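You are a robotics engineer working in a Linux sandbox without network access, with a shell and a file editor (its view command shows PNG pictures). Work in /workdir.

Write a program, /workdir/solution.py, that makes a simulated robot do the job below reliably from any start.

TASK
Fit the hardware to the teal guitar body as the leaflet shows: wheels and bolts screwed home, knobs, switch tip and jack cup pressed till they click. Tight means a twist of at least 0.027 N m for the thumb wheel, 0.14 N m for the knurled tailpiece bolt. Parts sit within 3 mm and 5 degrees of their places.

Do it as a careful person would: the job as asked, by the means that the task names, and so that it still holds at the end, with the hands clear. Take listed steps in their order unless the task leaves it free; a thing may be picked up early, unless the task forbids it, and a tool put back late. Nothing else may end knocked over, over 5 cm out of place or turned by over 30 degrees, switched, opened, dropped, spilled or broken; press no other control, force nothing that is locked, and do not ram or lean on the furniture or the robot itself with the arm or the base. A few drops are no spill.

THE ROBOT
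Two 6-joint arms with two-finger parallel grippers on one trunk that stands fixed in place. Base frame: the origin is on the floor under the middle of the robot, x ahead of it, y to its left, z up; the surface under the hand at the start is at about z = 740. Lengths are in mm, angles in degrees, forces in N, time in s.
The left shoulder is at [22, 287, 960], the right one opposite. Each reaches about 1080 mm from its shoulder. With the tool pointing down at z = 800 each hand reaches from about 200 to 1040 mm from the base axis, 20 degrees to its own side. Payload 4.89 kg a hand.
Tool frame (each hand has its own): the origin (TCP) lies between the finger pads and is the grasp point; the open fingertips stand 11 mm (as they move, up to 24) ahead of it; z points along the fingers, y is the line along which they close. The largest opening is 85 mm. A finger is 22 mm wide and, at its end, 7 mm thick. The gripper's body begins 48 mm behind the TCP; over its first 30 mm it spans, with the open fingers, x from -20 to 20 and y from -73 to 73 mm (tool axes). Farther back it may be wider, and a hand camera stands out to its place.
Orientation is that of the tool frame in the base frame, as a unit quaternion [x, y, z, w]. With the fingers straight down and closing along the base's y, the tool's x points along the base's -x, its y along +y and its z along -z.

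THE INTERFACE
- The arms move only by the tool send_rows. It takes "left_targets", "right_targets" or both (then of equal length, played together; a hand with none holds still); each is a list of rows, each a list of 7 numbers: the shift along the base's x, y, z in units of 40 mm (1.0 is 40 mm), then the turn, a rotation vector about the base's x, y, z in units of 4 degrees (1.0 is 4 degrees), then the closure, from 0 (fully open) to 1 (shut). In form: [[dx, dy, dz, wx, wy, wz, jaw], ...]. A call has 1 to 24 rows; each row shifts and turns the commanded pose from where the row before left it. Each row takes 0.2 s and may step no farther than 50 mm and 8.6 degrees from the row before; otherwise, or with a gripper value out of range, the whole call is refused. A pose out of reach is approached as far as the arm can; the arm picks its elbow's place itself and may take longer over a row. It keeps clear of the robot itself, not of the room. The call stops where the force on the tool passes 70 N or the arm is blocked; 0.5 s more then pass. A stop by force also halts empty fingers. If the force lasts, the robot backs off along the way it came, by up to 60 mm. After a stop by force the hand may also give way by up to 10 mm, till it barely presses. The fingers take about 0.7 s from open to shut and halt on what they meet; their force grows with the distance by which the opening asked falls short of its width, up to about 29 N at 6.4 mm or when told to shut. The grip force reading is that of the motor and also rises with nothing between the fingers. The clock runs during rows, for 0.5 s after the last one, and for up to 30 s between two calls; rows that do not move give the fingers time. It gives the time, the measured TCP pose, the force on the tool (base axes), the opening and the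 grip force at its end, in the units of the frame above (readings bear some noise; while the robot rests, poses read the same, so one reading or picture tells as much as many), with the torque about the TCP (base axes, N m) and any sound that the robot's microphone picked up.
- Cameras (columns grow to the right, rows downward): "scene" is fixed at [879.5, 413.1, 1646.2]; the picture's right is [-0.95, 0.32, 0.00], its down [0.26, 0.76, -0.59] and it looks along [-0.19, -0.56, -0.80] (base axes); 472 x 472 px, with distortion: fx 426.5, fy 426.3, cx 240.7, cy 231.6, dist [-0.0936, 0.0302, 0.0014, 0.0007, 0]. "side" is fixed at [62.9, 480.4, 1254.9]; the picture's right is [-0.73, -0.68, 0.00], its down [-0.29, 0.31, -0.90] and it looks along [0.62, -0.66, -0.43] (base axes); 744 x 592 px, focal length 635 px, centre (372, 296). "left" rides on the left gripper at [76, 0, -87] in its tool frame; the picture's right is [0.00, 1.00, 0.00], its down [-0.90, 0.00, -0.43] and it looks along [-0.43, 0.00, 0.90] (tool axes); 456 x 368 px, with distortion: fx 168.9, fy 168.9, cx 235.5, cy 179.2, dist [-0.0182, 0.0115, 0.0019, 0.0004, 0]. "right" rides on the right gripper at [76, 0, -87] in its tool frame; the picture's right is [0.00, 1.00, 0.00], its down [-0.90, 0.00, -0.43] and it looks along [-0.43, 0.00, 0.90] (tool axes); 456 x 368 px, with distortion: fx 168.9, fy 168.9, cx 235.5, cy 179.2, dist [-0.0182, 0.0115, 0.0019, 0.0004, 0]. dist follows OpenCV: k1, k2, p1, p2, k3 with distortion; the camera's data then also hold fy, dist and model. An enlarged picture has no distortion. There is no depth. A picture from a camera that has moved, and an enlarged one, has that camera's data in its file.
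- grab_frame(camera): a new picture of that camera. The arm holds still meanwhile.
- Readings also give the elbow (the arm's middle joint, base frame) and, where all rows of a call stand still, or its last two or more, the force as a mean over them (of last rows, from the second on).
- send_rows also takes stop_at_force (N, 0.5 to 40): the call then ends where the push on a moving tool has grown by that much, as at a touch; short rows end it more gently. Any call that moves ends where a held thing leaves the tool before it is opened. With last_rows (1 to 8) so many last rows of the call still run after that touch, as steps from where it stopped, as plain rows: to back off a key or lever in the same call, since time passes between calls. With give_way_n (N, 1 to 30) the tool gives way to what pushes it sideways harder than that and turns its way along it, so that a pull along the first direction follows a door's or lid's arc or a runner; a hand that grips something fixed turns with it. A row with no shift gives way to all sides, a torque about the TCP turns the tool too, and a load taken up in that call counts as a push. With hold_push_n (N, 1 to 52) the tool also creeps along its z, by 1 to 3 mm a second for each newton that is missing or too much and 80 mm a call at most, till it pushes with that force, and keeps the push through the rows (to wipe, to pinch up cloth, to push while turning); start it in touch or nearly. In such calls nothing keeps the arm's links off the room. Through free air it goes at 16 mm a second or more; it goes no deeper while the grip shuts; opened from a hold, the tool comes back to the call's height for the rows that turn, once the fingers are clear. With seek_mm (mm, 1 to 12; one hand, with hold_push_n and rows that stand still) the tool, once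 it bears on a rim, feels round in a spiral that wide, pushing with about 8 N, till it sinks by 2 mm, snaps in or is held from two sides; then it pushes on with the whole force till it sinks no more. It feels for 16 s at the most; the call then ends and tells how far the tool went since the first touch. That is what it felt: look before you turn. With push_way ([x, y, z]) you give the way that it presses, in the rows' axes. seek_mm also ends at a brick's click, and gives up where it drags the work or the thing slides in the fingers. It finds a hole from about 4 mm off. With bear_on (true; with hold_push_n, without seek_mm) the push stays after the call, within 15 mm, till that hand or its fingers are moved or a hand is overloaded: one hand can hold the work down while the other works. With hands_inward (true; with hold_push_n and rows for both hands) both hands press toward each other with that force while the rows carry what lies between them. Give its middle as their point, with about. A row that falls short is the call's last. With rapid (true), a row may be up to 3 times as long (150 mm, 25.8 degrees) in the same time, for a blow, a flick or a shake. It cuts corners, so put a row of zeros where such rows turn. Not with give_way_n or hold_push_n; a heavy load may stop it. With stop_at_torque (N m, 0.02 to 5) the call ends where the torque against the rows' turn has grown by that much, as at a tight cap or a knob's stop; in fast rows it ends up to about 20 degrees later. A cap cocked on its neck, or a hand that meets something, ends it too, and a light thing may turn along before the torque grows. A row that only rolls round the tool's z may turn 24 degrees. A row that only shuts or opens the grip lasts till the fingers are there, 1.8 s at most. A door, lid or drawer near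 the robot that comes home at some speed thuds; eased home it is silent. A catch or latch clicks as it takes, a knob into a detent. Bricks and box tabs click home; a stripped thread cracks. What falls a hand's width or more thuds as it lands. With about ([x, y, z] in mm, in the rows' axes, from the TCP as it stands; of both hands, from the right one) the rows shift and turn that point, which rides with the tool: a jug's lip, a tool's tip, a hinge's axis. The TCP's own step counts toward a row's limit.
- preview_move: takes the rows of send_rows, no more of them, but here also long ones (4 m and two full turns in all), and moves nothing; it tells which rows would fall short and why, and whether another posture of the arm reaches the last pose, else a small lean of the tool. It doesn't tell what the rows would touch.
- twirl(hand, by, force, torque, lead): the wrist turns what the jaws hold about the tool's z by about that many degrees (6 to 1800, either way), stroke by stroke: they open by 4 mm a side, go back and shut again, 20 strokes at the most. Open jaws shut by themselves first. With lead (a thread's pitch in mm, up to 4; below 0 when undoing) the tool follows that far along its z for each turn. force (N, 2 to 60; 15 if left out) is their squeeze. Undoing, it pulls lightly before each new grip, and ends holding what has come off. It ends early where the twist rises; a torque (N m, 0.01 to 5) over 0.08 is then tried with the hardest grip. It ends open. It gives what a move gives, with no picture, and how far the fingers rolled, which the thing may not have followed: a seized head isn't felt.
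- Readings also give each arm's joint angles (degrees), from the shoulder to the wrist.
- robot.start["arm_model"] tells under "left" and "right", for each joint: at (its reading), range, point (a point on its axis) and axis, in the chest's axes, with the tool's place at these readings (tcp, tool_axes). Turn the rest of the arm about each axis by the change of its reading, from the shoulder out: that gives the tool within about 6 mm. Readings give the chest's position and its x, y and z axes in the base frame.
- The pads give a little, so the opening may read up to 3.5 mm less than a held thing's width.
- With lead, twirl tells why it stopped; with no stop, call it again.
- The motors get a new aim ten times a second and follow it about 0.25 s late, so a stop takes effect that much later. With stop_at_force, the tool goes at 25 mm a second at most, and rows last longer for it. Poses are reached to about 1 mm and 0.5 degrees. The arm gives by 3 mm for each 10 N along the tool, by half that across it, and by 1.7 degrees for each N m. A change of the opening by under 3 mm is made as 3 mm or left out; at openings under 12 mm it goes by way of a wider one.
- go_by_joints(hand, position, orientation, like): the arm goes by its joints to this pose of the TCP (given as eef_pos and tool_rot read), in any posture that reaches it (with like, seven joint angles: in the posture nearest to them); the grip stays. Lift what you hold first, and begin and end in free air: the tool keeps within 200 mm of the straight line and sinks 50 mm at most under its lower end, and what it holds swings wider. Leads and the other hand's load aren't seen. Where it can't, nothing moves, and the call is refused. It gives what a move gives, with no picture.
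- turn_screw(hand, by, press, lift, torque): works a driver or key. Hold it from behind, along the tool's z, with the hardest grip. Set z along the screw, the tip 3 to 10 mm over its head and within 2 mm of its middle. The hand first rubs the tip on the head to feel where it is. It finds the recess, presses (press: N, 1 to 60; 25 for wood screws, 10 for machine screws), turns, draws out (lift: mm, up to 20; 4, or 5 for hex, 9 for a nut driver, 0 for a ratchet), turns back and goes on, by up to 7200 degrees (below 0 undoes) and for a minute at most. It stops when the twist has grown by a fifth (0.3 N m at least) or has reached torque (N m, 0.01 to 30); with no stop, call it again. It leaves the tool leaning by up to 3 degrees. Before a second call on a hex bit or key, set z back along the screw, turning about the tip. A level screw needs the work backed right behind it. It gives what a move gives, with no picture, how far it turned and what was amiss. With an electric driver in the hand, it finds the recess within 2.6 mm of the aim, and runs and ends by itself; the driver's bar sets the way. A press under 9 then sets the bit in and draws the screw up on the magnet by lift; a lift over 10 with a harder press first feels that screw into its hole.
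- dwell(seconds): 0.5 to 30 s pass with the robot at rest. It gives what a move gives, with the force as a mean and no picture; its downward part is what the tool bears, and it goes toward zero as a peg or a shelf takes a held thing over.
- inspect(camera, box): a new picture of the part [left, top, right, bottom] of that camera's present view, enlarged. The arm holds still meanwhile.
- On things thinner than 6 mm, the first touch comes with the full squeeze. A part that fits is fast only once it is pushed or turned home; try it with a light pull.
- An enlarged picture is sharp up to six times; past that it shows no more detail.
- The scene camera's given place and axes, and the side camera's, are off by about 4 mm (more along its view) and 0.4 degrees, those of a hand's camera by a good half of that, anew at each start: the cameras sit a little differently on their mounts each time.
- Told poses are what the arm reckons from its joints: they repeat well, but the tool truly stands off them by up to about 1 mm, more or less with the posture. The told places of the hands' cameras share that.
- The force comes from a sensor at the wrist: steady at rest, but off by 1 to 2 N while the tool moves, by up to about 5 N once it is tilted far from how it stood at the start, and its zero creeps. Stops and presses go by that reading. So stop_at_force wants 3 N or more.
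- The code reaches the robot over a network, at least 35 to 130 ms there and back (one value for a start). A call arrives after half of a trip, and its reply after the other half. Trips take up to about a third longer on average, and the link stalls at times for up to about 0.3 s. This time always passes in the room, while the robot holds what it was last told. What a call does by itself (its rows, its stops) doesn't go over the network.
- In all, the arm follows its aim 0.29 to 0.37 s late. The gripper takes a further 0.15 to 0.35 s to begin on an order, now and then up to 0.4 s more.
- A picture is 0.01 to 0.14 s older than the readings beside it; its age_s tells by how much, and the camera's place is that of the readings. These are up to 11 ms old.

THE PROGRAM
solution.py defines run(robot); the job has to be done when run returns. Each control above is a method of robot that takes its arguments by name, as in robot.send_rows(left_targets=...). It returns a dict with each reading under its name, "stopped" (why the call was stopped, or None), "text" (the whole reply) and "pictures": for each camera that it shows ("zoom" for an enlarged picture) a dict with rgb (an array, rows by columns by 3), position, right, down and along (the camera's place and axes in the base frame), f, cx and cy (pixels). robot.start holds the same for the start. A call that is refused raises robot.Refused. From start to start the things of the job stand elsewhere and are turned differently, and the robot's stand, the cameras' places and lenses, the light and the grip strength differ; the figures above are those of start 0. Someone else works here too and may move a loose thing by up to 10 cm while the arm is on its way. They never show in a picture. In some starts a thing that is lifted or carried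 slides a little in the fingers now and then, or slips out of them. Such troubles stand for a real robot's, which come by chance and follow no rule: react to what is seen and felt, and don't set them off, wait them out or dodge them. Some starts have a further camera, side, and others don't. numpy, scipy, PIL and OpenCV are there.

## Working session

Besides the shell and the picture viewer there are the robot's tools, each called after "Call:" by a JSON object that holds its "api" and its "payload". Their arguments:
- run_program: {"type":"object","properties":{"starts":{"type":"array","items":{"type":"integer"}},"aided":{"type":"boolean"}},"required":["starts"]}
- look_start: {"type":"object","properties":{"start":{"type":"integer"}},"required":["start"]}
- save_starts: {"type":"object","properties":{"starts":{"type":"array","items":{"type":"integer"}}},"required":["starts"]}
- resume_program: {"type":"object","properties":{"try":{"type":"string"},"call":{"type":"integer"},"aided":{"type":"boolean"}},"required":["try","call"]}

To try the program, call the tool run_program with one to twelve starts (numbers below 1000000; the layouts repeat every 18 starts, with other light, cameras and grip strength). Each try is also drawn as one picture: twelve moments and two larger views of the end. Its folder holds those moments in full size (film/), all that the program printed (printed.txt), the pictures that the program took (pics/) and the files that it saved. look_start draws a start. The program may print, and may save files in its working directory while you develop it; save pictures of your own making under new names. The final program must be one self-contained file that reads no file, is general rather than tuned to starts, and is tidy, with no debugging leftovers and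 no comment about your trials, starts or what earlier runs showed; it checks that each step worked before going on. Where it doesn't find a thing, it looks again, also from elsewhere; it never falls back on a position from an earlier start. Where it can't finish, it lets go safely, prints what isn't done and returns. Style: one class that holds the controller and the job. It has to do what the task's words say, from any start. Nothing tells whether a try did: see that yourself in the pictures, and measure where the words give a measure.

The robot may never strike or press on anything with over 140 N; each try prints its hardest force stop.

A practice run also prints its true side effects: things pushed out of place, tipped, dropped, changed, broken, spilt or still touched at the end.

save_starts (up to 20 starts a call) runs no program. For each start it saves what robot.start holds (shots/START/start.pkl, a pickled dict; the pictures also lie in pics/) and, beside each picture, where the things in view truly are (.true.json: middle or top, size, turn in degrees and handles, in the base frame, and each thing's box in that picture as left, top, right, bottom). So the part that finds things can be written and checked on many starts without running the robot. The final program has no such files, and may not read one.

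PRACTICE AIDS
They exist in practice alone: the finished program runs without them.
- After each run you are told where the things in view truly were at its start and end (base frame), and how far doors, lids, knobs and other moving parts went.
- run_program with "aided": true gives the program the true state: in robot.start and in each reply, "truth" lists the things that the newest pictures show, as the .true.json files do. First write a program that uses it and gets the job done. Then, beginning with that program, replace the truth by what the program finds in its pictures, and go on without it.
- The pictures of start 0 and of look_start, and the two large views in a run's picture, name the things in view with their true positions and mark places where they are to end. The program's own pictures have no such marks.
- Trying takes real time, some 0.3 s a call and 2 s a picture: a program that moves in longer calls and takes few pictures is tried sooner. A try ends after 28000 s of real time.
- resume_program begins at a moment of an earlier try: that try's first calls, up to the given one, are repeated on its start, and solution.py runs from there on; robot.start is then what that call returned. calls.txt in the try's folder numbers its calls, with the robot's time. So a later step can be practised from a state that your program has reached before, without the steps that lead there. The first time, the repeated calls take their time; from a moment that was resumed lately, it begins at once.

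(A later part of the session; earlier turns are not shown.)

Call:
{"api": "run_program", "payload": {"starts": [276,277,278,279,280,281,294,295,296,297,298,299]}}

```text
start 276: the program ran to its end; ended at 1178 s after 703 calls; force stops 0; side effects: none; picture: runs/048_start276/film.png
truly, at the start (base frame, mm): cream pickup middle [903.0, -602.0, 754.0], turned -16.0 degrees; cream pickup middle [811.0, -571.0, 754.0], turned -132.0 degrees; six-saddle bridge middle [562.0, -598.0, 746.0], turned -162.0 degrees; tailpiece middle [658.0, -570.0, 746.0], turned 129.0 degrees; cream switch ring middle [682.0, 45.0, 765.0], turned -90.0 degrees; thumb wheel middle [730.0, 70.0, 766.0], turned -90.0 degrees; knurled tailpiece bolt middle [845.0, 70.0, 758.0], turned -90.0 degrees; orange ribbed knob middle [546.0, 133.0, 748.0], turned 135.0 degrees; black ribbed knob middle [609.0, 66.0, 748.0], turned -140.0 degrees; thumb wheel middle [726.0, 34.0, 762.0], turned -96.0 degrees; knurled tailpiece bolt middle [845.0, 20.0, 758.0], turned -90.0 degrees; orange ribbed knob middle [613.0, 130.0, 748.0], turned 52.0 degrees; black ribbed knob middle [611.0, 10.0, 748.0], turned -40.0 degrees; cream switch tip middle [801.0, 89.0, 762.0], turned 85.0 degrees; jack cup middle [785.0, 20.0, 759.0], turned -90.0 degrees; black lead middle [619.0, 216.0, 743.0]
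truly, at the end (base frame, mm): cream pickup middle [710.0, -358.0, 783.0], turned -90.0 degrees; cream pickup middle [709.0, -262.0, 783.0], turned -90.0 degrees; six-saddle bridge middle [710.0, -220.0, 799.0], turned -90.0 degrees; tailpiece middle [710.0, -175.0, 791.0], turned 90.0 degrees; cream switch ring middle [793.0, -420.0, 786.0], turned -89.0 degrees; thumb wheel middle [747.0, -220.0, 790.0], turned -90.0 degrees; knurled tailpiece bolt middle [751.0, -174.0, 791.0], turned -109.0 degrees; orange ribbed knob middle [585.0, -195.0, 796.0], turned 135.0 degrees; black ribbed knob middle [598.0, -117.0, 796.0], turned -139.0 degrees; thumb wheel middle [673.0, -220.0, 790.0], turned -20.0 degrees; knurled tailpiece bolt middle [669.0, -174.0, 791.0], turned -109.0 degrees; orange ribbed knob middle [612.0, -240.0, 796.0], turned 50.0 degrees; black ribbed knob middle [625.0, -162.0, 796.0], turned -44.0 degrees; cream switch tip middle [793.0, -420.0, 805.0], turned -66.0 degrees; jack cup middle [664.0, -92.0, 781.0], turned -90.0 degrees; black plug middle [600.0, 309.0, 746.0], turned 122.0 degrees

start 277: the program ran to its end; ended at 1235 s after 693 calls; force stops 0; side effects: none; picture: runs/048_start277/film.png
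truly, at the start (base frame, mm): cream pickup middle [946.0, -520.0, 754.0], turned -149.0 degrees; cream pickup middle [781.0, -653.0, 754.0], turned 98.0 degrees; six-saddle bridge middle [556.0, -607.0, 746.0], turned 55.0 degrees; tailpiece middle [597.0, -698.0, 746.0], turned 117.0 degrees; cream switch ring middle [682.0, -5.0, 765.0], turned -90.0 degrees; thumb wheel middle [730.0, 20.0, 766.0], turned -90.0 degrees; knurled tailpiece bolt middle [845.0, 20.0, 758.0], turned -90.0 degrees; orange ribbed knob middle [516.0, -31.0, 748.0], turned -88.0 degrees; black ribbed knob middle [887.0, 71.0, 748.0], turned 117.0 degrees; thumb wheel middle [730.0, -30.0, 766.0], turned -90.0 degrees; knurled tailpiece bolt middle [845.0, -30.0, 758.0], turned -90.0 degrees; orange ribbed knob middle [545.0, 124.0, 748.0], turned -102.0 degrees; black ribbed knob middle [604.0, 49.0, 748.0], turned 150.0 degrees; cream switch tip middle [805.0, 18.0, 761.0], turned -112.0 degrees; jack cup middle [785.0, -30.0, 759.0], turned -90.0 degrees; black lead middle [619.0, 166.0, 743.0]
truly, at the end (base frame, mm): cream pickup middle [710.0, -311.0, 783.0], turned -90.0 degrees; cream pickup middle [710.0, -408.0, 783.0], turned 90.0 degrees; six-saddle bridge middle [710.0, -270.0, 799.0], turned 90.0 degrees; tailpiece middle [710.0, -224.0, 791.0], turned 90.0 degrees; cream switch ring middle [793.0, -470.0, 786.0], turned -90.0 degrees; thumb wheel middle [747.0, -270.0, 790.0], turned -90.0 degrees; knurled tailpiece bolt middle [751.0, -224.0, 791.0], turned -111.0 degrees; orange ribbed knob middle [612.0, -290.0, 796.0], turned -87.0 degrees; black ribbed knob middle [598.0, -167.0, 796.0], turned 116.0 degrees; thumb wheel middle [673.0, -270.0, 790.0], turned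 -89.0 degrees; knurled tailpiece bolt middle [669.0, -224.0, 791.0], turned -102.0 degrees; orange ribbed knob middle [585.0, -245.0, 796.0], turned -104.0 degrees; black ribbed knob middle [625.0, -212.0, 796.0], turned 149.0 degrees; cream switch tip middle [793.0, -470.0, 805.0], turned 174.0 degrees; jack cup middle [665.0, -142.0, 781.0], turned -89.0 degrees; black plug middle [600.0, 259.0, 746.0], turned 129.0 degrees

start 278: the program ran to its end; ended at 1329 s after 753 calls; force stops 0; side effects: none; picture: runs/048_start278/film.png
truly, at the start (base frame, mm): cream pickup middle [782.0, -448.0, 754.0], turned -81.0 degrees; cream pickup middle [994.0, -433.0, 754.0], turned -114.0 degrees; six-saddle bridge middle [869.0, -506.0, 746.0], turned 102.0 degrees; tailpiece middle [638.0, -500.0, 746.0], turned -85.0 degrees; cream switch ring middle [732.0, 145.0, 765.0], turned -90.0 degrees; thumb wheel middle [780.0, 170.0, 766.0], turned -90.0 degrees; knurled tailpiece bolt middle [895.0, 170.0, 758.0], turned -90.0 degrees; orange ribbed knob middle [657.0, 150.0, 748.0], turned -109.0 degrees; black ribbed knob middle [816.0, 290.0, 748.0], turned -83.0 degrees; thumb wheel middle [780.0, 120.0, 766.0], turned -90.0 degrees; knurled tailpiece bolt middle [895.0, 120.0, 758.0], turned -90.0 degrees; orange ribbed knob middle [590.0, 113.0, 748.0], turned 109.0 degrees; black ribbed knob middle [907.0, 213.0, 748.0], turned 76.0 degrees; cream switch tip middle [761.0, 149.0, 761.0], turned -4.0 degrees; jack cup middle [835.0, 120.0, 759.0], turned -90.0 degrees; black lead middle [669.0, 316.0, 743.0]
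truly, at the end (base frame, mm): cream pickup middle [759.0, -162.0, 783.0], turned -90.0 degrees; cream pickup middle [759.0, -258.0, 783.0], turned 90.0 degrees; six-saddle bridge middle [759.0, -120.0, 799.0], turned 90.0 degrees; tailpiece middle [758.0, -74.0, 791.0], turned -90.0 degrees; cream switch ring middle [843.0, -319.0, 786.0], turned -91.0 degrees; thumb wheel middle [796.0, -120.0, 790.0], turned -90.0 degrees; knurled tailpiece bolt middle [800.0, -74.0, 791.0], turned -109.0 degrees; orange ribbed knob middle [634.0, -95.0, 796.0], turned -106.0 degrees; black ribbed knob middle [647.0, -17.0, 796.0], turned -80.0 degrees; thumb wheel middle [722.0, -120.0, 790.0], turned -75.0 degrees; knurled tailpiece bolt middle [718.0, -74.0, 791.0], turned -107.0 degrees; orange ribbed knob middle [661.0, -140.0, 796.0], turned 106.0 degrees; black ribbed knob middle [674.0, -62.0, 796.0], turned 13.0 degrees; cream switch tip middle [843.0, -320.0, 805.0], turned -162.0 degrees; jack cup middle [714.0, 8.0, 781.0], turned -90.0 degrees; black plug middle [650.0, 409.0, 746.0], turned 129.0 degrees

start 279: the program ran to its end; ended at 1253 s after 716 calls; force stops 0; side effects: none; picture: runs/048_start279/film.png
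truly, at the start (base frame, mm): cream pickup middle [857.0, -499.0, 754.0], turned -90.0 degrees; cream pickup middle [853.0, -579.0, 754.0], turned 17.0 degrees; six-saddle bridge middle [607.0, -525.0, 746.0], turned -156.0 degrees; tailpiece middle [704.0, -538.0, 746.0], turned -102.0 degrees; cream switch ring middle [732.0, 95.0, 765.0], turned -90.0 degrees; thumb wheel middle [780.0, 120.0, 766.0], turned -90.0 degrees; knurled tailpiece bolt middle [895.0, 120.0, 758.0], turned -90.0 degrees; orange ribbed knob middle [656.0, 111.0, 748.0], turned -147.0 degrees; black ribbed knob middle [588.0, 236.0, 748.0], turned -121.0 degrees; thumb wheel middle [780.0, 70.0, 766.0], turned -90.0 degrees; knurled tailpiece bolt middle [895.0, 70.0, 758.0], turned -90.0 degrees; orange ribbed knob middle [608.0, 111.0, 748.0], turned -20.0 degrees; black ribbed knob middle [564.0, -35.0, 748.0], turned 134.0 degrees; cream switch tip middle [756.0, 136.0, 761.0], turned 0.0 degrees; jack cup middle [835.0, 70.0, 759.0], turned -90.0 degrees; black lead middle [669.0, 266.0, 743.0]
truly, at the end (base frame, mm): cream pickup middle [760.0, -213.0, 783.0], turned -90.0 degrees; cream pickup middle [760.0, -309.0, 783.0], turned 90.0 degrees; six-saddle bridge middle [760.0, -170.0, 799.0], turned -90.0 degrees; tailpiece middle [760.0, -125.0, 791.0], turned -90.0 degrees; cream switch ring middle [843.0, -370.0, 786.0], turned -89.0 degrees; thumb wheel middle [796.0, -170.0, 790.0], turned -90.0 degrees; knurled tailpiece bolt middle [800.0, -124.0, 791.0], turned -124.0 degrees; orange ribbed knob middle [662.0, -191.0, 796.0], turned -146.0 degrees; black ribbed knob middle [647.0, -68.0, 796.0], turned -121.0 degrees; thumb wheel middle [722.0, -170.0, 790.0],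 turned -90.0 degrees; knurled tailpiece bolt middle [718.0, -124.0, 791.0], turned -107.0 degrees; orange ribbed knob middle [634.0, -146.0, 796.0], turned -17.0 degrees; black ribbed knob middle [674.0, -112.0, 796.0], turned 135.0 degrees; cream switch tip middle [843.0, -370.0, 805.0], turned 162.0 degrees; jack cup middle [714.0, -42.0, 781.0], turned -89.0 degrees; black plug middle [650.0, 359.0, 746.0], turned 129.0 degrees

start 280: the program ran to its end; ended at 1249 s after 709 calls; force stops 0; side effects: none; picture: runs/048_start280/film.png
truly, at the start (base frame, mm): cream pickup middle [744.0, -493.0, 754.0], turned -126.0 degrees; cream pickup middle [850.0, -497.0, 754.0], turned 167.0 degrees; six-saddle bridge middle [590.0, -465.0, 746.0], turned 123.0 degrees; tailpiece middle [609.0, -539.0, 746.0], turned -79.0 degrees; cream switch ring middle [682.0, 145.0, 765.0], turned -90.0 degrees; thumb wheel middle [730.0, 170.0, 766.0], turned -90.0 degrees; knurled tailpiece bolt middle [845.0, 170.0, 758.0], turned -90.0 degrees; orange ribbed knob middle [610.0, 163.0, 748.0], turned -13.0 degrees; black ribbed knob middle [517.0, 28.0, 748.0], turned -92.0 degrees; thumb wheel middle [730.0, 120.0, 766.0], turned -90.0 degrees; knurled tailpiece bolt middle [845.0, 120.0, 758.0], turned -90.0 degrees; orange ribbed knob middle [595.0, 103.0, 748.0], turned -1.0 degrees; black ribbed knob middle [853.0, 233.0, 748.0], turned -18.0 degrees; cream switch tip middle [785.0, 170.0, 765.0], turned -90.0 degrees; jack cup middle [785.0, 120.0, 759.0], turned -90.0 degrees; black lead middle [619.0, 316.0, 743.0]
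truly, at the end (base frame, mm): cream pickup middle [710.0, -162.0, 783.0], turned -90.0 degrees; cream pickup middle [710.0, -258.0, 783.0], turned -90.0 degrees; six-saddle bridge middle [710.0, -120.0, 799.0], turned 90.0 degrees; tailpiece middle [710.0, -74.0, 791.0], turned -90.0 degrees; cream switch ring middle [794.0, -319.0, 786.0], turned -90.0 degrees; thumb wheel middle [747.0, -120.0, 790.0], turned -90.0 degrees; knurled tailpiece bolt middle [751.0, -74.0, 791.0], turned -108.0 degrees; orange ribbed knob middle [585.0, -95.0, 796.0], turned -15.0 degrees; black ribbed knob middle [625.0, -62.0, 796.0], turned -93.0 degrees; thumb wheel middle [673.0, -120.0, 790.0], turned -90.0 degrees; knurled tailpiece bolt middle [669.0, -74.0, 791.0], turned -107.0 degrees; orange ribbed knob middle [612.0, -140.0, 796.0], turned -2.0 degrees; black ribbed knob middle [598.0, -17.0, 796.0], turned -16.0 degrees; cream switch tip middle [793.0, -320.0, 805.0], turned -90.0 degrees; jack cup middle [665.0, 8.0, 781.0], turned -91.0 degrees; black plug middle [600.0, 409.0, 746.0], turned 129.0 degrees

start 281: the program ran to its end; ended at 1392 s after 781 calls; force stops 0; side effects: none; picture: runs/048_start281/film.png
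truly, at the start (base frame, mm): cream pickup middle [1018.0, -387.0, 754.0], turned 54.0 degrees; cream pickup middle [857.0, -501.0, 754.0], turned -61.0 degrees; six-saddle bridge middle [641.0, -476.0, 746.0], turned -122.0 degrees; tailpiece middle [768.0, -498.0, 746.0], turned -174.0 degrees; cream switch ring middle [732.0, 145.0, 765.0], turned -90.0 degrees; thumb wheel middle [780.0, 170.0, 766.0], turned -90.0 degrees; knurled tailpiece bolt middle [895.0, 170.0, 758.0], turned -90.0 degrees; orange ribbed knob middle [622.0, 266.0, 748.0], turned 154.0 degrees; black ribbed knob middle [564.0, -35.0, 748.0], turned -144.0 degrees; thumb wheel middle [792.0, 126.0, 763.0], turned -85.0 degrees; knurled tailpiece bolt middle [895.0, 120.0, 758.0], turned -90.0 degrees; orange ribbed knob middle [756.0, 83.0, 748.0], turned 162.0 degrees; black ribbed knob middle [634.0, 174.0, 748.0], turned -53.0 degrees; cream switch tip middle [853.0, 169.0, 761.0], turned -62.0 degrees; jack cup middle [835.0, 120.0, 759.0], turned -90.0 degrees; black lead middle [669.0, 316.0, 743.0]
truly, at the end (base frame, mm): cream pickup middle [760.0, -161.0, 783.0], turned 90.0 degrees; cream pickup middle [760.0, -258.0, 783.0], turned -90.0 degrees; six-saddle bridge middle [760.0, -120.0, 799.0], turned -90.0 degrees; tailpiece middle [760.0, -75.0, 791.0], turned -90.0 degrees; cream switch ring middle [843.0, -320.0, 786.0], turned -90.0 degrees; thumb wheel middle [797.0, -120.0, 790.0], turned -90.0 degrees; knurled tailpiece bolt middle [801.0, -74.0, 791.0], turned -93.0 degrees; orange ribbed knob middle [635.0, -95.0, 796.0], turned 174.0 degrees; black ribbed knob middle [675.0, -62.0, 796.0], turned -142.0 degrees; thumb wheel middle [723.0, -120.0, 790.0],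 turned -105.0 degrees; knurled tailpiece bolt middle [719.0, -74.0, 791.0], turned -107.0 degrees; orange ribbed knob middle [662.0, -140.0, 796.0], turned -105.0 degrees; black ribbed knob middle [648.0, -17.0, 796.0], turned -52.0 degrees; cream switch tip middle [843.0, -320.0, 805.0], turned 159.0 degrees; jack cup middle [715.0, 8.0, 781.0], turned -90.0 degrees; black plug middle [650.0, 409.0, 746.0], turned 129.0 degrees

start 294: the program ran to its end; ended at 1384 s after 777 calls; force stops 0; side effects: none; picture: runs/048_start294/film.png
truly, at the start (base frame, mm): cream pickup middle [903.0, -602.0, 754.0], turned -16.0 degrees; cream pickup middle [811.0, -571.0, 754.0], turned -132.0 degrees; six-saddle bridge middle [562.0, -598.0, 746.0], turned -162.0 degrees; tailpiece middle [658.0, -570.0, 746.0], turned 129.0 degrees; cream switch ring middle [682.0, 45.0, 765.0], turned -90.0 degrees; thumb wheel middle [730.0, 70.0, 766.0], turned -90.0 degrees; knurled tailpiece bolt middle [845.0, 70.0, 758.0], turned -90.0 degrees; orange ribbed knob middle [546.0, 133.0, 748.0], turned 135.0 degrees; black ribbed knob middle [609.0, 66.0, 748.0], turned -140.0 degrees; thumb wheel middle [726.0, 34.0, 762.0], turned -96.0 degrees; knurled tailpiece bolt middle [845.0, 20.0, 758.0], turned -90.0 degrees; orange ribbed knob middle [613.0, 130.0, 748.0], turned 52.0 degrees; black ribbed knob middle [611.0, 10.0, 748.0], turned -40.0 degrees; cream switch tip middle [801.0, 89.0, 762.0], turned 85.0 degrees; jack cup middle [785.0, 20.0, 759.0], turned -90.0 degrees; black lead middle [619.0, 216.0, 743.0]
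truly, at the end (base frame, mm): cream pickup middle [710.0, -358.0, 783.0], turned -90.0 degrees; cream pickup middle [710.0, -262.0, 783.0], turned -90.0 degrees; six-saddle bridge middle [709.0, -220.0, 799.0], turned -90.0 degrees; tailpiece middle [709.0, -175.0, 791.0], turned 90.0 degrees; cream switch ring middle [792.0, -420.0, 786.0], turned -90.0 degrees; thumb wheel middle [746.0, -220.0, 790.0], turned -90.0 degrees; knurled tailpiece bolt middle [750.0, -174.0, 791.0], turned -107.0 degrees; orange ribbed knob middle [584.0, -195.0, 796.0], turned 135.0 degrees; black ribbed knob middle [597.0, -117.0, 796.0], turned -132.0 degrees; thumb wheel middle [672.0, -220.0, 790.0], turned -15.0 degrees; knurled tailpiece bolt middle [668.0, -174.0, 791.0], turned -110.0 degrees; orange ribbed knob middle [611.0, -240.0, 796.0], turned 49.0 degrees; black ribbed knob middle [624.0, -162.0, 796.0], turned -43.0 degrees; cream switch tip middle [793.0, -420.0, 805.0], turned -70.0 degrees; jack cup middle [664.0, -92.0, 781.0], turned -90.0 degrees; black plug middle [600.0, 309.0, 746.0], turned 129.0 degrees

start 295: the program ran to its end; ended at 1349 s after 755 calls; force stops 0; side effects: none; picture: runs/048_start295/film.png
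truly, at the start (base frame, mm): cream pickup middle [946.0, -520.0, 754.0], turned -149.0 degrees; cream pickup middle [781.0, -653.0, 754.0], turned 98.0 degrees; six-saddle bridge middle [556.0, -607.0, 746.0], turned 55.0 degrees; tailpiece middle [597.0, -698.0, 746.0], turned 117.0 degrees; cream switch ring middle [682.0, -5.0, 765.0], turned -90.0 degrees; thumb wheel middle [730.0, 20.0, 766.0], turned -90.0 degrees; knurled tailpiece bolt middle [845.0, 20.0, 758.0], turned -90.0 degrees; orange ribbed knob middle [516.0, -31.0, 748.0], turned -88.0 degrees; black ribbed knob middle [887.0, 71.0, 748.0], turned 117.0 degrees; thumb wheel middle [730.0, -30.0, 766.0], turned -90.0 degrees; knurled tailpiece bolt middle [845.0, -30.0, 758.0], turned -90.0 degrees; orange ribbed knob middle [545.0, 124.0, 748.0], turned -102.0 degrees; black ribbed knob middle [604.0, 49.0, 748.0], turned 150.0 degrees; cream switch tip middle [805.0, 18.0, 761.0], turned -112.0 degrees; jack cup middle [785.0, -30.0, 759.0], turned -90.0 degrees; black lead middle [619.0, 166.0, 743.0]
truly, at the end (base frame, mm): cream pickup middle [709.0, -407.0, 783.0], turned -90.0 degrees; cream pickup middle [709.0, -312.0, 783.0], turned 90.0 degrees; six-saddle bridge middle [709.0, -270.0, 799.0], turned 91.0 degrees; tailpiece middle [708.0, -223.0, 791.0], turned 90.0 degrees; cream switch ring middle [793.0, -469.0, 786.0], turned -90.0 degrees; thumb wheel middle [746.0, -269.0, 790.0], turned -90.0 degrees; knurled tailpiece bolt middle [750.0, -223.0, 791.0], turned -128.0 degrees; orange ribbed knob middle [611.0, -290.0, 796.0], turned -74.0 degrees; black ribbed knob middle [596.0, -167.0, 796.0], turned 117.0 degrees; thumb wheel middle [672.0, -270.0, 790.0], turned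 -90.0 degrees; knurled tailpiece bolt middle [668.0, -224.0, 791.0], turned -108.0 degrees; orange ribbed knob middle [584.0, -245.0, 796.0], turned -150.0 degrees; black ribbed knob middle [624.0, -212.0, 796.0], turned 149.0 degrees; cream switch tip middle [793.0, -469.0, 805.0], turned 167.0 degrees; jack cup middle [663.0, -142.0, 781.0], turned -89.0 degrees; black plug middle [600.0, 259.0, 746.0], turned 129.0 degrees

start 296: the program ran to its end; ended at 1329 s after 754 calls; force stops 0; side effects: none; picture: runs/048_start296/film.png
truly, at the start (base frame, mm): cream pickup middle [782.0, -448.0, 754.0], turned -81.0 degrees; cream pickup middle [995.0, -433.0, 754.0], turned -114.0 degrees; six-saddle bridge middle [870.0, -505.0, 746.0], turned 102.0 degrees; tailpiece middle [638.0, -500.0, 746.0], turned -85.0 degrees; cream switch ring middle [732.0, 145.0, 765.0], turned -90.0 degrees; thumb wheel middle [780.0, 170.0, 766.0], turned -90.0 degrees; knurled tailpiece bolt middle [895.0, 170.0, 758.0], turned -90.0 degrees; orange ribbed knob middle [657.0, 150.0, 748.0], turned -109.0 degrees; black ribbed knob middle [816.0, 290.0, 748.0], turned -83.0 degrees; thumb wheel middle [780.0, 120.0, 766.0], turned -90.0 degrees; knurled tailpiece bolt middle [895.0, 120.0, 758.0], turned -90.0 degrees; orange ribbed knob middle [590.0, 113.0, 748.0], turned 109.0 degrees; black ribbed knob middle [907.0, 213.0, 748.0], turned 76.0 degrees; cream switch tip middle [761.0, 150.0, 761.0], turned -4.0 degrees; jack cup middle [835.0, 120.0, 759.0], turned -90.0 degrees; teal guitar body middle [760.0, -172.0, 775.0], turned -90.0 degrees
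truly, at the end (base frame, mm): cream pickup middle [760.0, -162.0, 783.0], turned -90.0 degrees; cream pickup middle [760.0, -257.0, 783.0], turned -90.0 degrees; six-saddle bridge middle [760.0, -120.0, 799.0], turned 90.0 degrees; tailpiece middle [760.0, -73.0, 791.0], turned -90.0 degrees; cream switch ring middle [843.0, -320.0, 786.0], turned -90.0 degrees; thumb wheel middle [797.0, -119.0, 790.0], turned -105.0 degrees; knurled tailpiece bolt middle [801.0, -73.0, 791.0], turned -107.0 degrees; orange ribbed knob middle [635.0, -95.0, 796.0], turned -106.0 degrees; black ribbed knob middle [648.0, -17.0, 796.0], turned -80.0 degrees; thumb wheel middle [723.0, -120.0, 790.0], turned -75.0 degrees; knurled tailpiece bolt middle [719.0, -74.0, 791.0], turned -107.0 degrees; orange ribbed knob middle [662.0, -140.0, 796.0], turned 107.0 degrees; black ribbed knob middle [675.0, -62.0, 796.0], turned 1.0 degrees; cream switch tip middle [843.0, -319.0, 805.0], turned -161.0 degrees; jack cup middle [715.0, 8.0, 781.0], turned -90.0 degrees; black plug middle [650.0, 409.0, 746.0], turned 129.0 degrees

start 297: the program ran to its end; ended at 1203 s after 697 calls; force stops 0; side effects: none; picture: runs/048_start297/film.png
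truly, at the start (base frame, mm): cream pickup middle [857.0, -499.0, 754.0], turned -90.0 degrees; cream pickup middle [853.0, -579.0, 754.0], turned 17.0 degrees; six-saddle bridge middle [607.0, -525.0, 746.0], turned -156.0 degrees; tailpiece middle [704.0, -538.0, 746.0], turned -102.0 degrees; cream switch ring middle [732.0, 95.0, 765.0], turned -90.0 degrees; thumb wheel middle [780.0, 120.0, 766.0], turned -90.0 degrees; knurled tailpiece bolt middle [895.0, 120.0, 758.0], turned -90.0 degrees; orange ribbed knob middle [656.0, 111.0, 748.0], turned -147.0 degrees; black ribbed knob middle [588.0, 236.0, 748.0], turned -121.0 degrees; thumb wheel middle [780.0, 70.0, 766.0], turned -90.0 degrees; knurled tailpiece bolt middle [895.0, 70.0, 758.0], turned -90.0 degrees; orange ribbed knob middle [608.0, 111.0, 748.0], turned -20.0 degrees; black ribbed knob middle [564.0, -35.0, 748.0], turned 134.0 degrees; cream switch tip middle [756.0, 136.0, 761.0], turned 0.0 degrees; jack cup middle [835.0, 70.0, 759.0], turned -90.0 degrees; black lead middle [669.0, 266.0, 743.0]
truly, at the end (base frame, mm): cream pickup middle [759.0, -211.0, 783.0], turned -90.0 degrees; cream pickup middle [760.0, -307.0, 783.0], turned 91.0 degrees; six-saddle bridge middle [760.0, -169.0, 799.0], turned -90.0 degrees; tailpiece middle [759.0, -124.0, 791.0], turned -90.0 degrees; cream switch ring middle [843.0, -369.0, 786.0], turned -90.0 degrees; thumb wheel middle [796.0, -169.0, 790.0], turned -90.0 degrees; knurled tailpiece bolt middle [800.0, -123.0, 791.0], turned -108.0 degrees; orange ribbed knob middle [661.0, -190.0, 796.0], turned -146.0 degrees; black ribbed knob middle [647.0, -67.0, 796.0], turned -122.0 degrees; thumb wheel middle [722.0, -169.0, 790.0],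 turned -90.0 degrees; knurled tailpiece bolt middle [718.0, -123.0, 791.0], turned -107.0 degrees; orange ribbed knob middle [634.0, -145.0, 796.0], turned -17.0 degrees; black ribbed knob middle [674.0, -111.0, 796.0], turned 135.0 degrees; cream switch tip middle [843.0, -369.0, 805.0], turned 159.0 degrees; jack cup middle [714.0, -41.0, 781.0], turned -89.0 degrees; black plug middle [650.0, 359.0, 746.0], turned 129.0 degrees

start 298: the program ran to its end; ended at 1280 s after 716 calls; force stops 0; side effects: none; picture: runs/048_start298/film.png
truly, at the start (base frame, mm): cream pickup middle [744.0, -493.0, 754.0], turned -126.0 degrees; cream pickup middle [850.0, -497.0, 754.0], turned 167.0 degrees; six-saddle bridge middle [590.0, -465.0, 746.0], turned 123.0 degrees; tailpiece middle [609.0, -539.0, 746.0], turned -79.0 degrees; cream switch ring middle [682.0, 145.0, 765.0], turned -90.0 degrees; thumb wheel middle [730.0, 170.0, 766.0], turned -90.0 degrees; knurled tailpiece bolt middle [845.0, 170.0, 758.0], turned -90.0 degrees; orange ribbed knob middle [610.0, 163.0, 748.0], turned -13.0 degrees; black ribbed knob middle [517.0, 28.0, 748.0], turned -92.0 degrees; thumb wheel middle [730.0, 120.0, 766.0], turned -90.0 degrees; knurled tailpiece bolt middle [845.0, 120.0, 758.0], turned -90.0 degrees; orange ribbed knob middle [595.0, 103.0, 748.0], turned -1.0 degrees; black ribbed knob middle [853.0, 233.0, 748.0], turned -18.0 degrees; cream switch tip middle [785.0, 170.0, 765.0], turned -90.0 degrees; jack cup middle [785.0, 120.0, 759.0], turned -90.0 degrees; black lead middle [619.0, 316.0, 743.0]
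truly, at the end (base frame, mm): cream pickup middle [710.0, -162.0, 783.0], turned 90.0 degrees; cream pickup middle [709.0, -258.0, 783.0], turned 90.0 degrees; six-saddle bridge middle [710.0, -120.0, 799.0], turned 90.0 degrees; tailpiece middle [710.0, -75.0, 791.0], turned -90.0 degrees; cream switch ring middle [793.0, -320.0, 786.0], turned -90.0 degrees; thumb wheel middle [747.0, -120.0, 790.0], turned -90.0 degrees; knurled tailpiece bolt middle [751.0, -74.0, 791.0], turned -104.0 degrees; orange ribbed knob middle [585.0, -95.0, 796.0], turned -14.0 degrees; black ribbed knob middle [625.0, -62.0, 796.0], turned -92.0 degrees; thumb wheel middle [673.0, -120.0, 790.0], turned -89.0 degrees; knurled tailpiece bolt middle [669.0, -74.0, 791.0], turned -105.0 degrees; orange ribbed knob middle [612.0, -140.0, 796.0], turned -2.0 degrees; black ribbed knob middle [598.0, -17.0, 796.0], turned -15.0 degrees; cream switch tip middle [793.0, -320.0, 805.0], turned -96.0 degrees; jack cup middle [665.0, 8.0, 781.0], turned -90.0 degrees; black plug middle [600.0, 409.0, 746.0], turned 129.0 degrees

start 299: the program ran to its end; ended at 1333 s after 743 calls; force stops 0; side effects: none; picture: runs/048_start299/film.png
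truly, at the start (base frame, mm): cream pickup middle [1018.0, -387.0, 754.0], turned 54.0 degrees; cream pickup middle [857.0, -501.0, 754.0], turned -61.0 degrees; six-saddle bridge middle [641.0, -476.0, 746.0], turned -122.0 degrees; tailpiece middle [768.0, -499.0, 746.0], turned -174.0 degrees; cream switch ring middle [732.0, 145.0, 765.0], turned -90.0 degrees; thumb wheel middle [780.0, 170.0, 766.0], turned -90.0 degrees; knurled tailpiece bolt middle [895.0, 170.0, 758.0], turned -90.0 degrees; orange ribbed knob middle [622.0, 266.0, 748.0], turned 154.0 degrees; black ribbed knob middle [564.0, -35.0, 748.0], turned -144.0 degrees; thumb wheel middle [792.0, 125.0, 763.0], turned -85.0 degrees; knurled tailpiece bolt middle [895.0, 120.0, 758.0], turned -90.0 degrees; orange ribbed knob middle [756.0, 82.0, 748.0], turned 162.0 degrees; black ribbed knob middle [634.0, 174.0, 748.0], turned -53.0 degrees; cream switch tip middle [853.0, 168.0, 761.0], turned -62.0 degrees; jack cup middle [835.0, 120.0, 759.0], turned -90.0 degrees; black lead middle [669.0, 316.0, 743.0]
truly, at the end (base frame, mm): cream pickup middle [759.0, -162.0, 783.0], turned 90.0 degrees; cream pickup middle [760.0, -258.0, 783.0], turned -90.0 degrees; six-saddle bridge middle [760.0, -120.0, 799.0], turned -90.0 degrees; tailpiece middle [759.0, -74.0, 791.0], turned -90.0 degrees; cream switch ring middle [843.0, -320.0, 786.0], turned -90.0 degrees; thumb wheel middle [796.0, -120.0, 790.0], turned -90.0 degrees; knurled tailpiece bolt middle [800.0, -74.0, 791.0], turned -106.0 degrees; orange ribbed knob middle [634.0, -95.0, 796.0], turned 155.0 degrees; black ribbed knob middle [674.0, -62.0, 796.0], turned -143.0 degrees; thumb wheel middle [722.0, -120.0, 790.0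], turned -106.0 degrees; knurled tailpiece bolt middle [718.0, -74.0, 791.0], turned -106.0 degrees; orange ribbed knob middle [662.0, -140.0, 796.0], turned -106.0 degrees; black ribbed knob middle [647.0, -17.0, 796.0], turned -51.0 degrees; cream switch tip middle [843.0, -320.0, 805.0], turned 155.0 degrees; jack cup middle [714.0, 8.0, 781.0], turned -90.0 degrees; black plug middle [650.0, 409.0, 746.0], turned 129.0 degrees
```

```bash
cd /workdir; cat runs/048_*/printed.txt | wc -c; cmp solution.py runs/048_start276/solution.py && cmp solution.py runs/047_start264/solution.py && echo same; ls runs/047_start274/pics | head -8; ls runs/047_start274/pics | wc -l; python - <<'EOF'
import glob
for d in sorted(glob.glob('runs/04[78]_*')):
    rows=[l.split() for l in open(d+'/calls.txt')]
    k=0; runs=[]
    for i,r in enumerate(rows):
        if r[3]=='inspect': k+=1
        else:
            if k>=4: runs.append((i-k+1, float(r[1])))
            k=0
    print(d, len(rows), 'later searches (call, s)', [(i,int(t)) for i,t in runs[4:]])
EOF
```

```text
0
same
000_left.json
000_left.png
000_right.json
000_right.png
000_scene.json
000_scene.png
000_side.json
000_side.png
296
runs/047_start264 713 later searches (call, s) [(49, 120), (312, 588)]
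runs/047_start265 712 later searches (call, s) [(49, 114)]
runs/047_start266 796 later searches (call, s) [(49, 116), (478, 844), (499, 891)]
runs/047_start267 656 later searches (call, s) [(48, 114)]
runs/047_start268 768 later searches (call, s) [(49, 116), (638, 1084), (658, 1128)]
runs/047_start269 729 later searches (call, s) [(51, 127), (290, 575), (312, 622)]
runs/047_start270 723 later searches (call, s) [(49, 119)]
runs/047_start271 684 later searches (call, s) [(47, 110), (622, 1129)]
runs/047_start272 732 later searches (call, s) [(49, 121)]
runs/047_start273 725 later searches (call, s) [(49, 123), (62, 151)]
runs/047_start274 814 later searches (call, s) [(50, 126), (320, 608), (345, 669), (512, 960), (532, 1010)]
runs/047_start275 730 later searches (call, s) [(51, 119), (70, 162)]
runs/048_start276 703 later searches (call, s) [(49, 123)]
runs/048_start277 693 later searches (call, s) [(48, 119)]
runs/048_start278 753 later searches (call, s) [(49, 118), (62, 153)]
runs/048_start279 716 later searches (call, s) [(51, 130)]
runs/048_start280 709 later searches (call, s) [(49, 115), (96, 205)]
runs/048_start281 781 later searches (call, s) [(49, 121), (682, 1213), (706, 1265)]
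runs/048_start294 777 later searches (call, s) [(50, 127), (83, 195), (347, 662), (663, 1210)]
runs/048_start295 755 later searches (call, s) [(45, 110), (61, 144), (596, 1082), (616, 1123)]
runs/048_start296 754 later searches (call, s) [(49, 117), (329, 606)]
runs/048_start297 697 later searches (call, s) [(49, 118)]
runs/048_start298 716 later searches (call, s) [(49, 119)]
runs/048_start299 743 later searches (call, s) [(49, 120)]
```

```bash
cd /workdir; ls runs/047_start274/pics | grep png | sed -n '5,12p;60,66p'; python - <<'EOF'
import glob, cv2, numpy as np, os
events=[]
for d in sorted(glob.glob('runs/04[78]_*')):
    rows=[l.split() for l in open(d+'/calls.txt')]
    ins=[i for i,r in enumerate(rows) if r[3]=='inspect']
    pics=sorted(p for p in glob.glob(d+'/pics/*.png') if not os.path.basename(p).startswith('000'))
    k=0; runs=[]
    for i,r in enumerate(rows):
        if r[3]=='inspect': k+=1
        else:
            if k>=4: runs.append(i-k)
            k=0
    last=-99
    for i in runs[5:]:
        if i-last>30: events.append((d,i,ins.index(i),pics,len(ins)))
        last=i
print(len(events), [(e[0][-3:],e[1],len(e[3]),e[4]) for e in events])
W,H=190,152
def tile(p,t):
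    im=cv2.resize(cv2.imread(p),(W,H),interpolation=cv2.INTER_AREA); cv2.putText(im,t,(2,12),0,0.45,(0,255,255),1); return im
rows=[np.hstack([tile(pics[j],f"{d[-3:]} {j-n:+d}") for j in (n-3,n-2,n-1,n+4,n+5)]) for d,i,n,pics,_ in events]
if len(rows)%2: rows.append(np.zeros_like(rows[0]))
h=len(rows)//2
cv2.imwrite('tmp/a.png',np.hstack([np.vstack(rows[:h]),np.zeros((H*h,20,3),np.uint8),np.vstack(rows[h:])]))
EOF
```

```text
004_zoom.png
008_zoom.png
012_zoom.png
015_zoom.png
017_zoom.png
021_zoom.png
025_zoom.png
028_zoom.png
362_zoom.png
363_zoom.png
365_zoom.png
368_zoom.png
370_zoom.png
372_zoom.png
387_zoom.png
18 [('264', 311, 122, 122), ('266', 477, 134, 134), ('268', 637, 131, 131), ('269', 289, 125, 125), ('271', 621, 112, 112), ('273', 61, 123, 123), ('274', 319, 144, 144), ('274', 511, 144, 144), ('275', 69, 120, 120), ('278', 61, 124, 124), ('280', 95, 116, 116), ('281', 681, 132, 132), ('294', 82, 140, 140), ('294', 346, 140, 140), ('294', 662, 140, 140), ('295', 60, 133, 133), ('295', 595, 133, 133), ('296', 328, 119, 119)]
```

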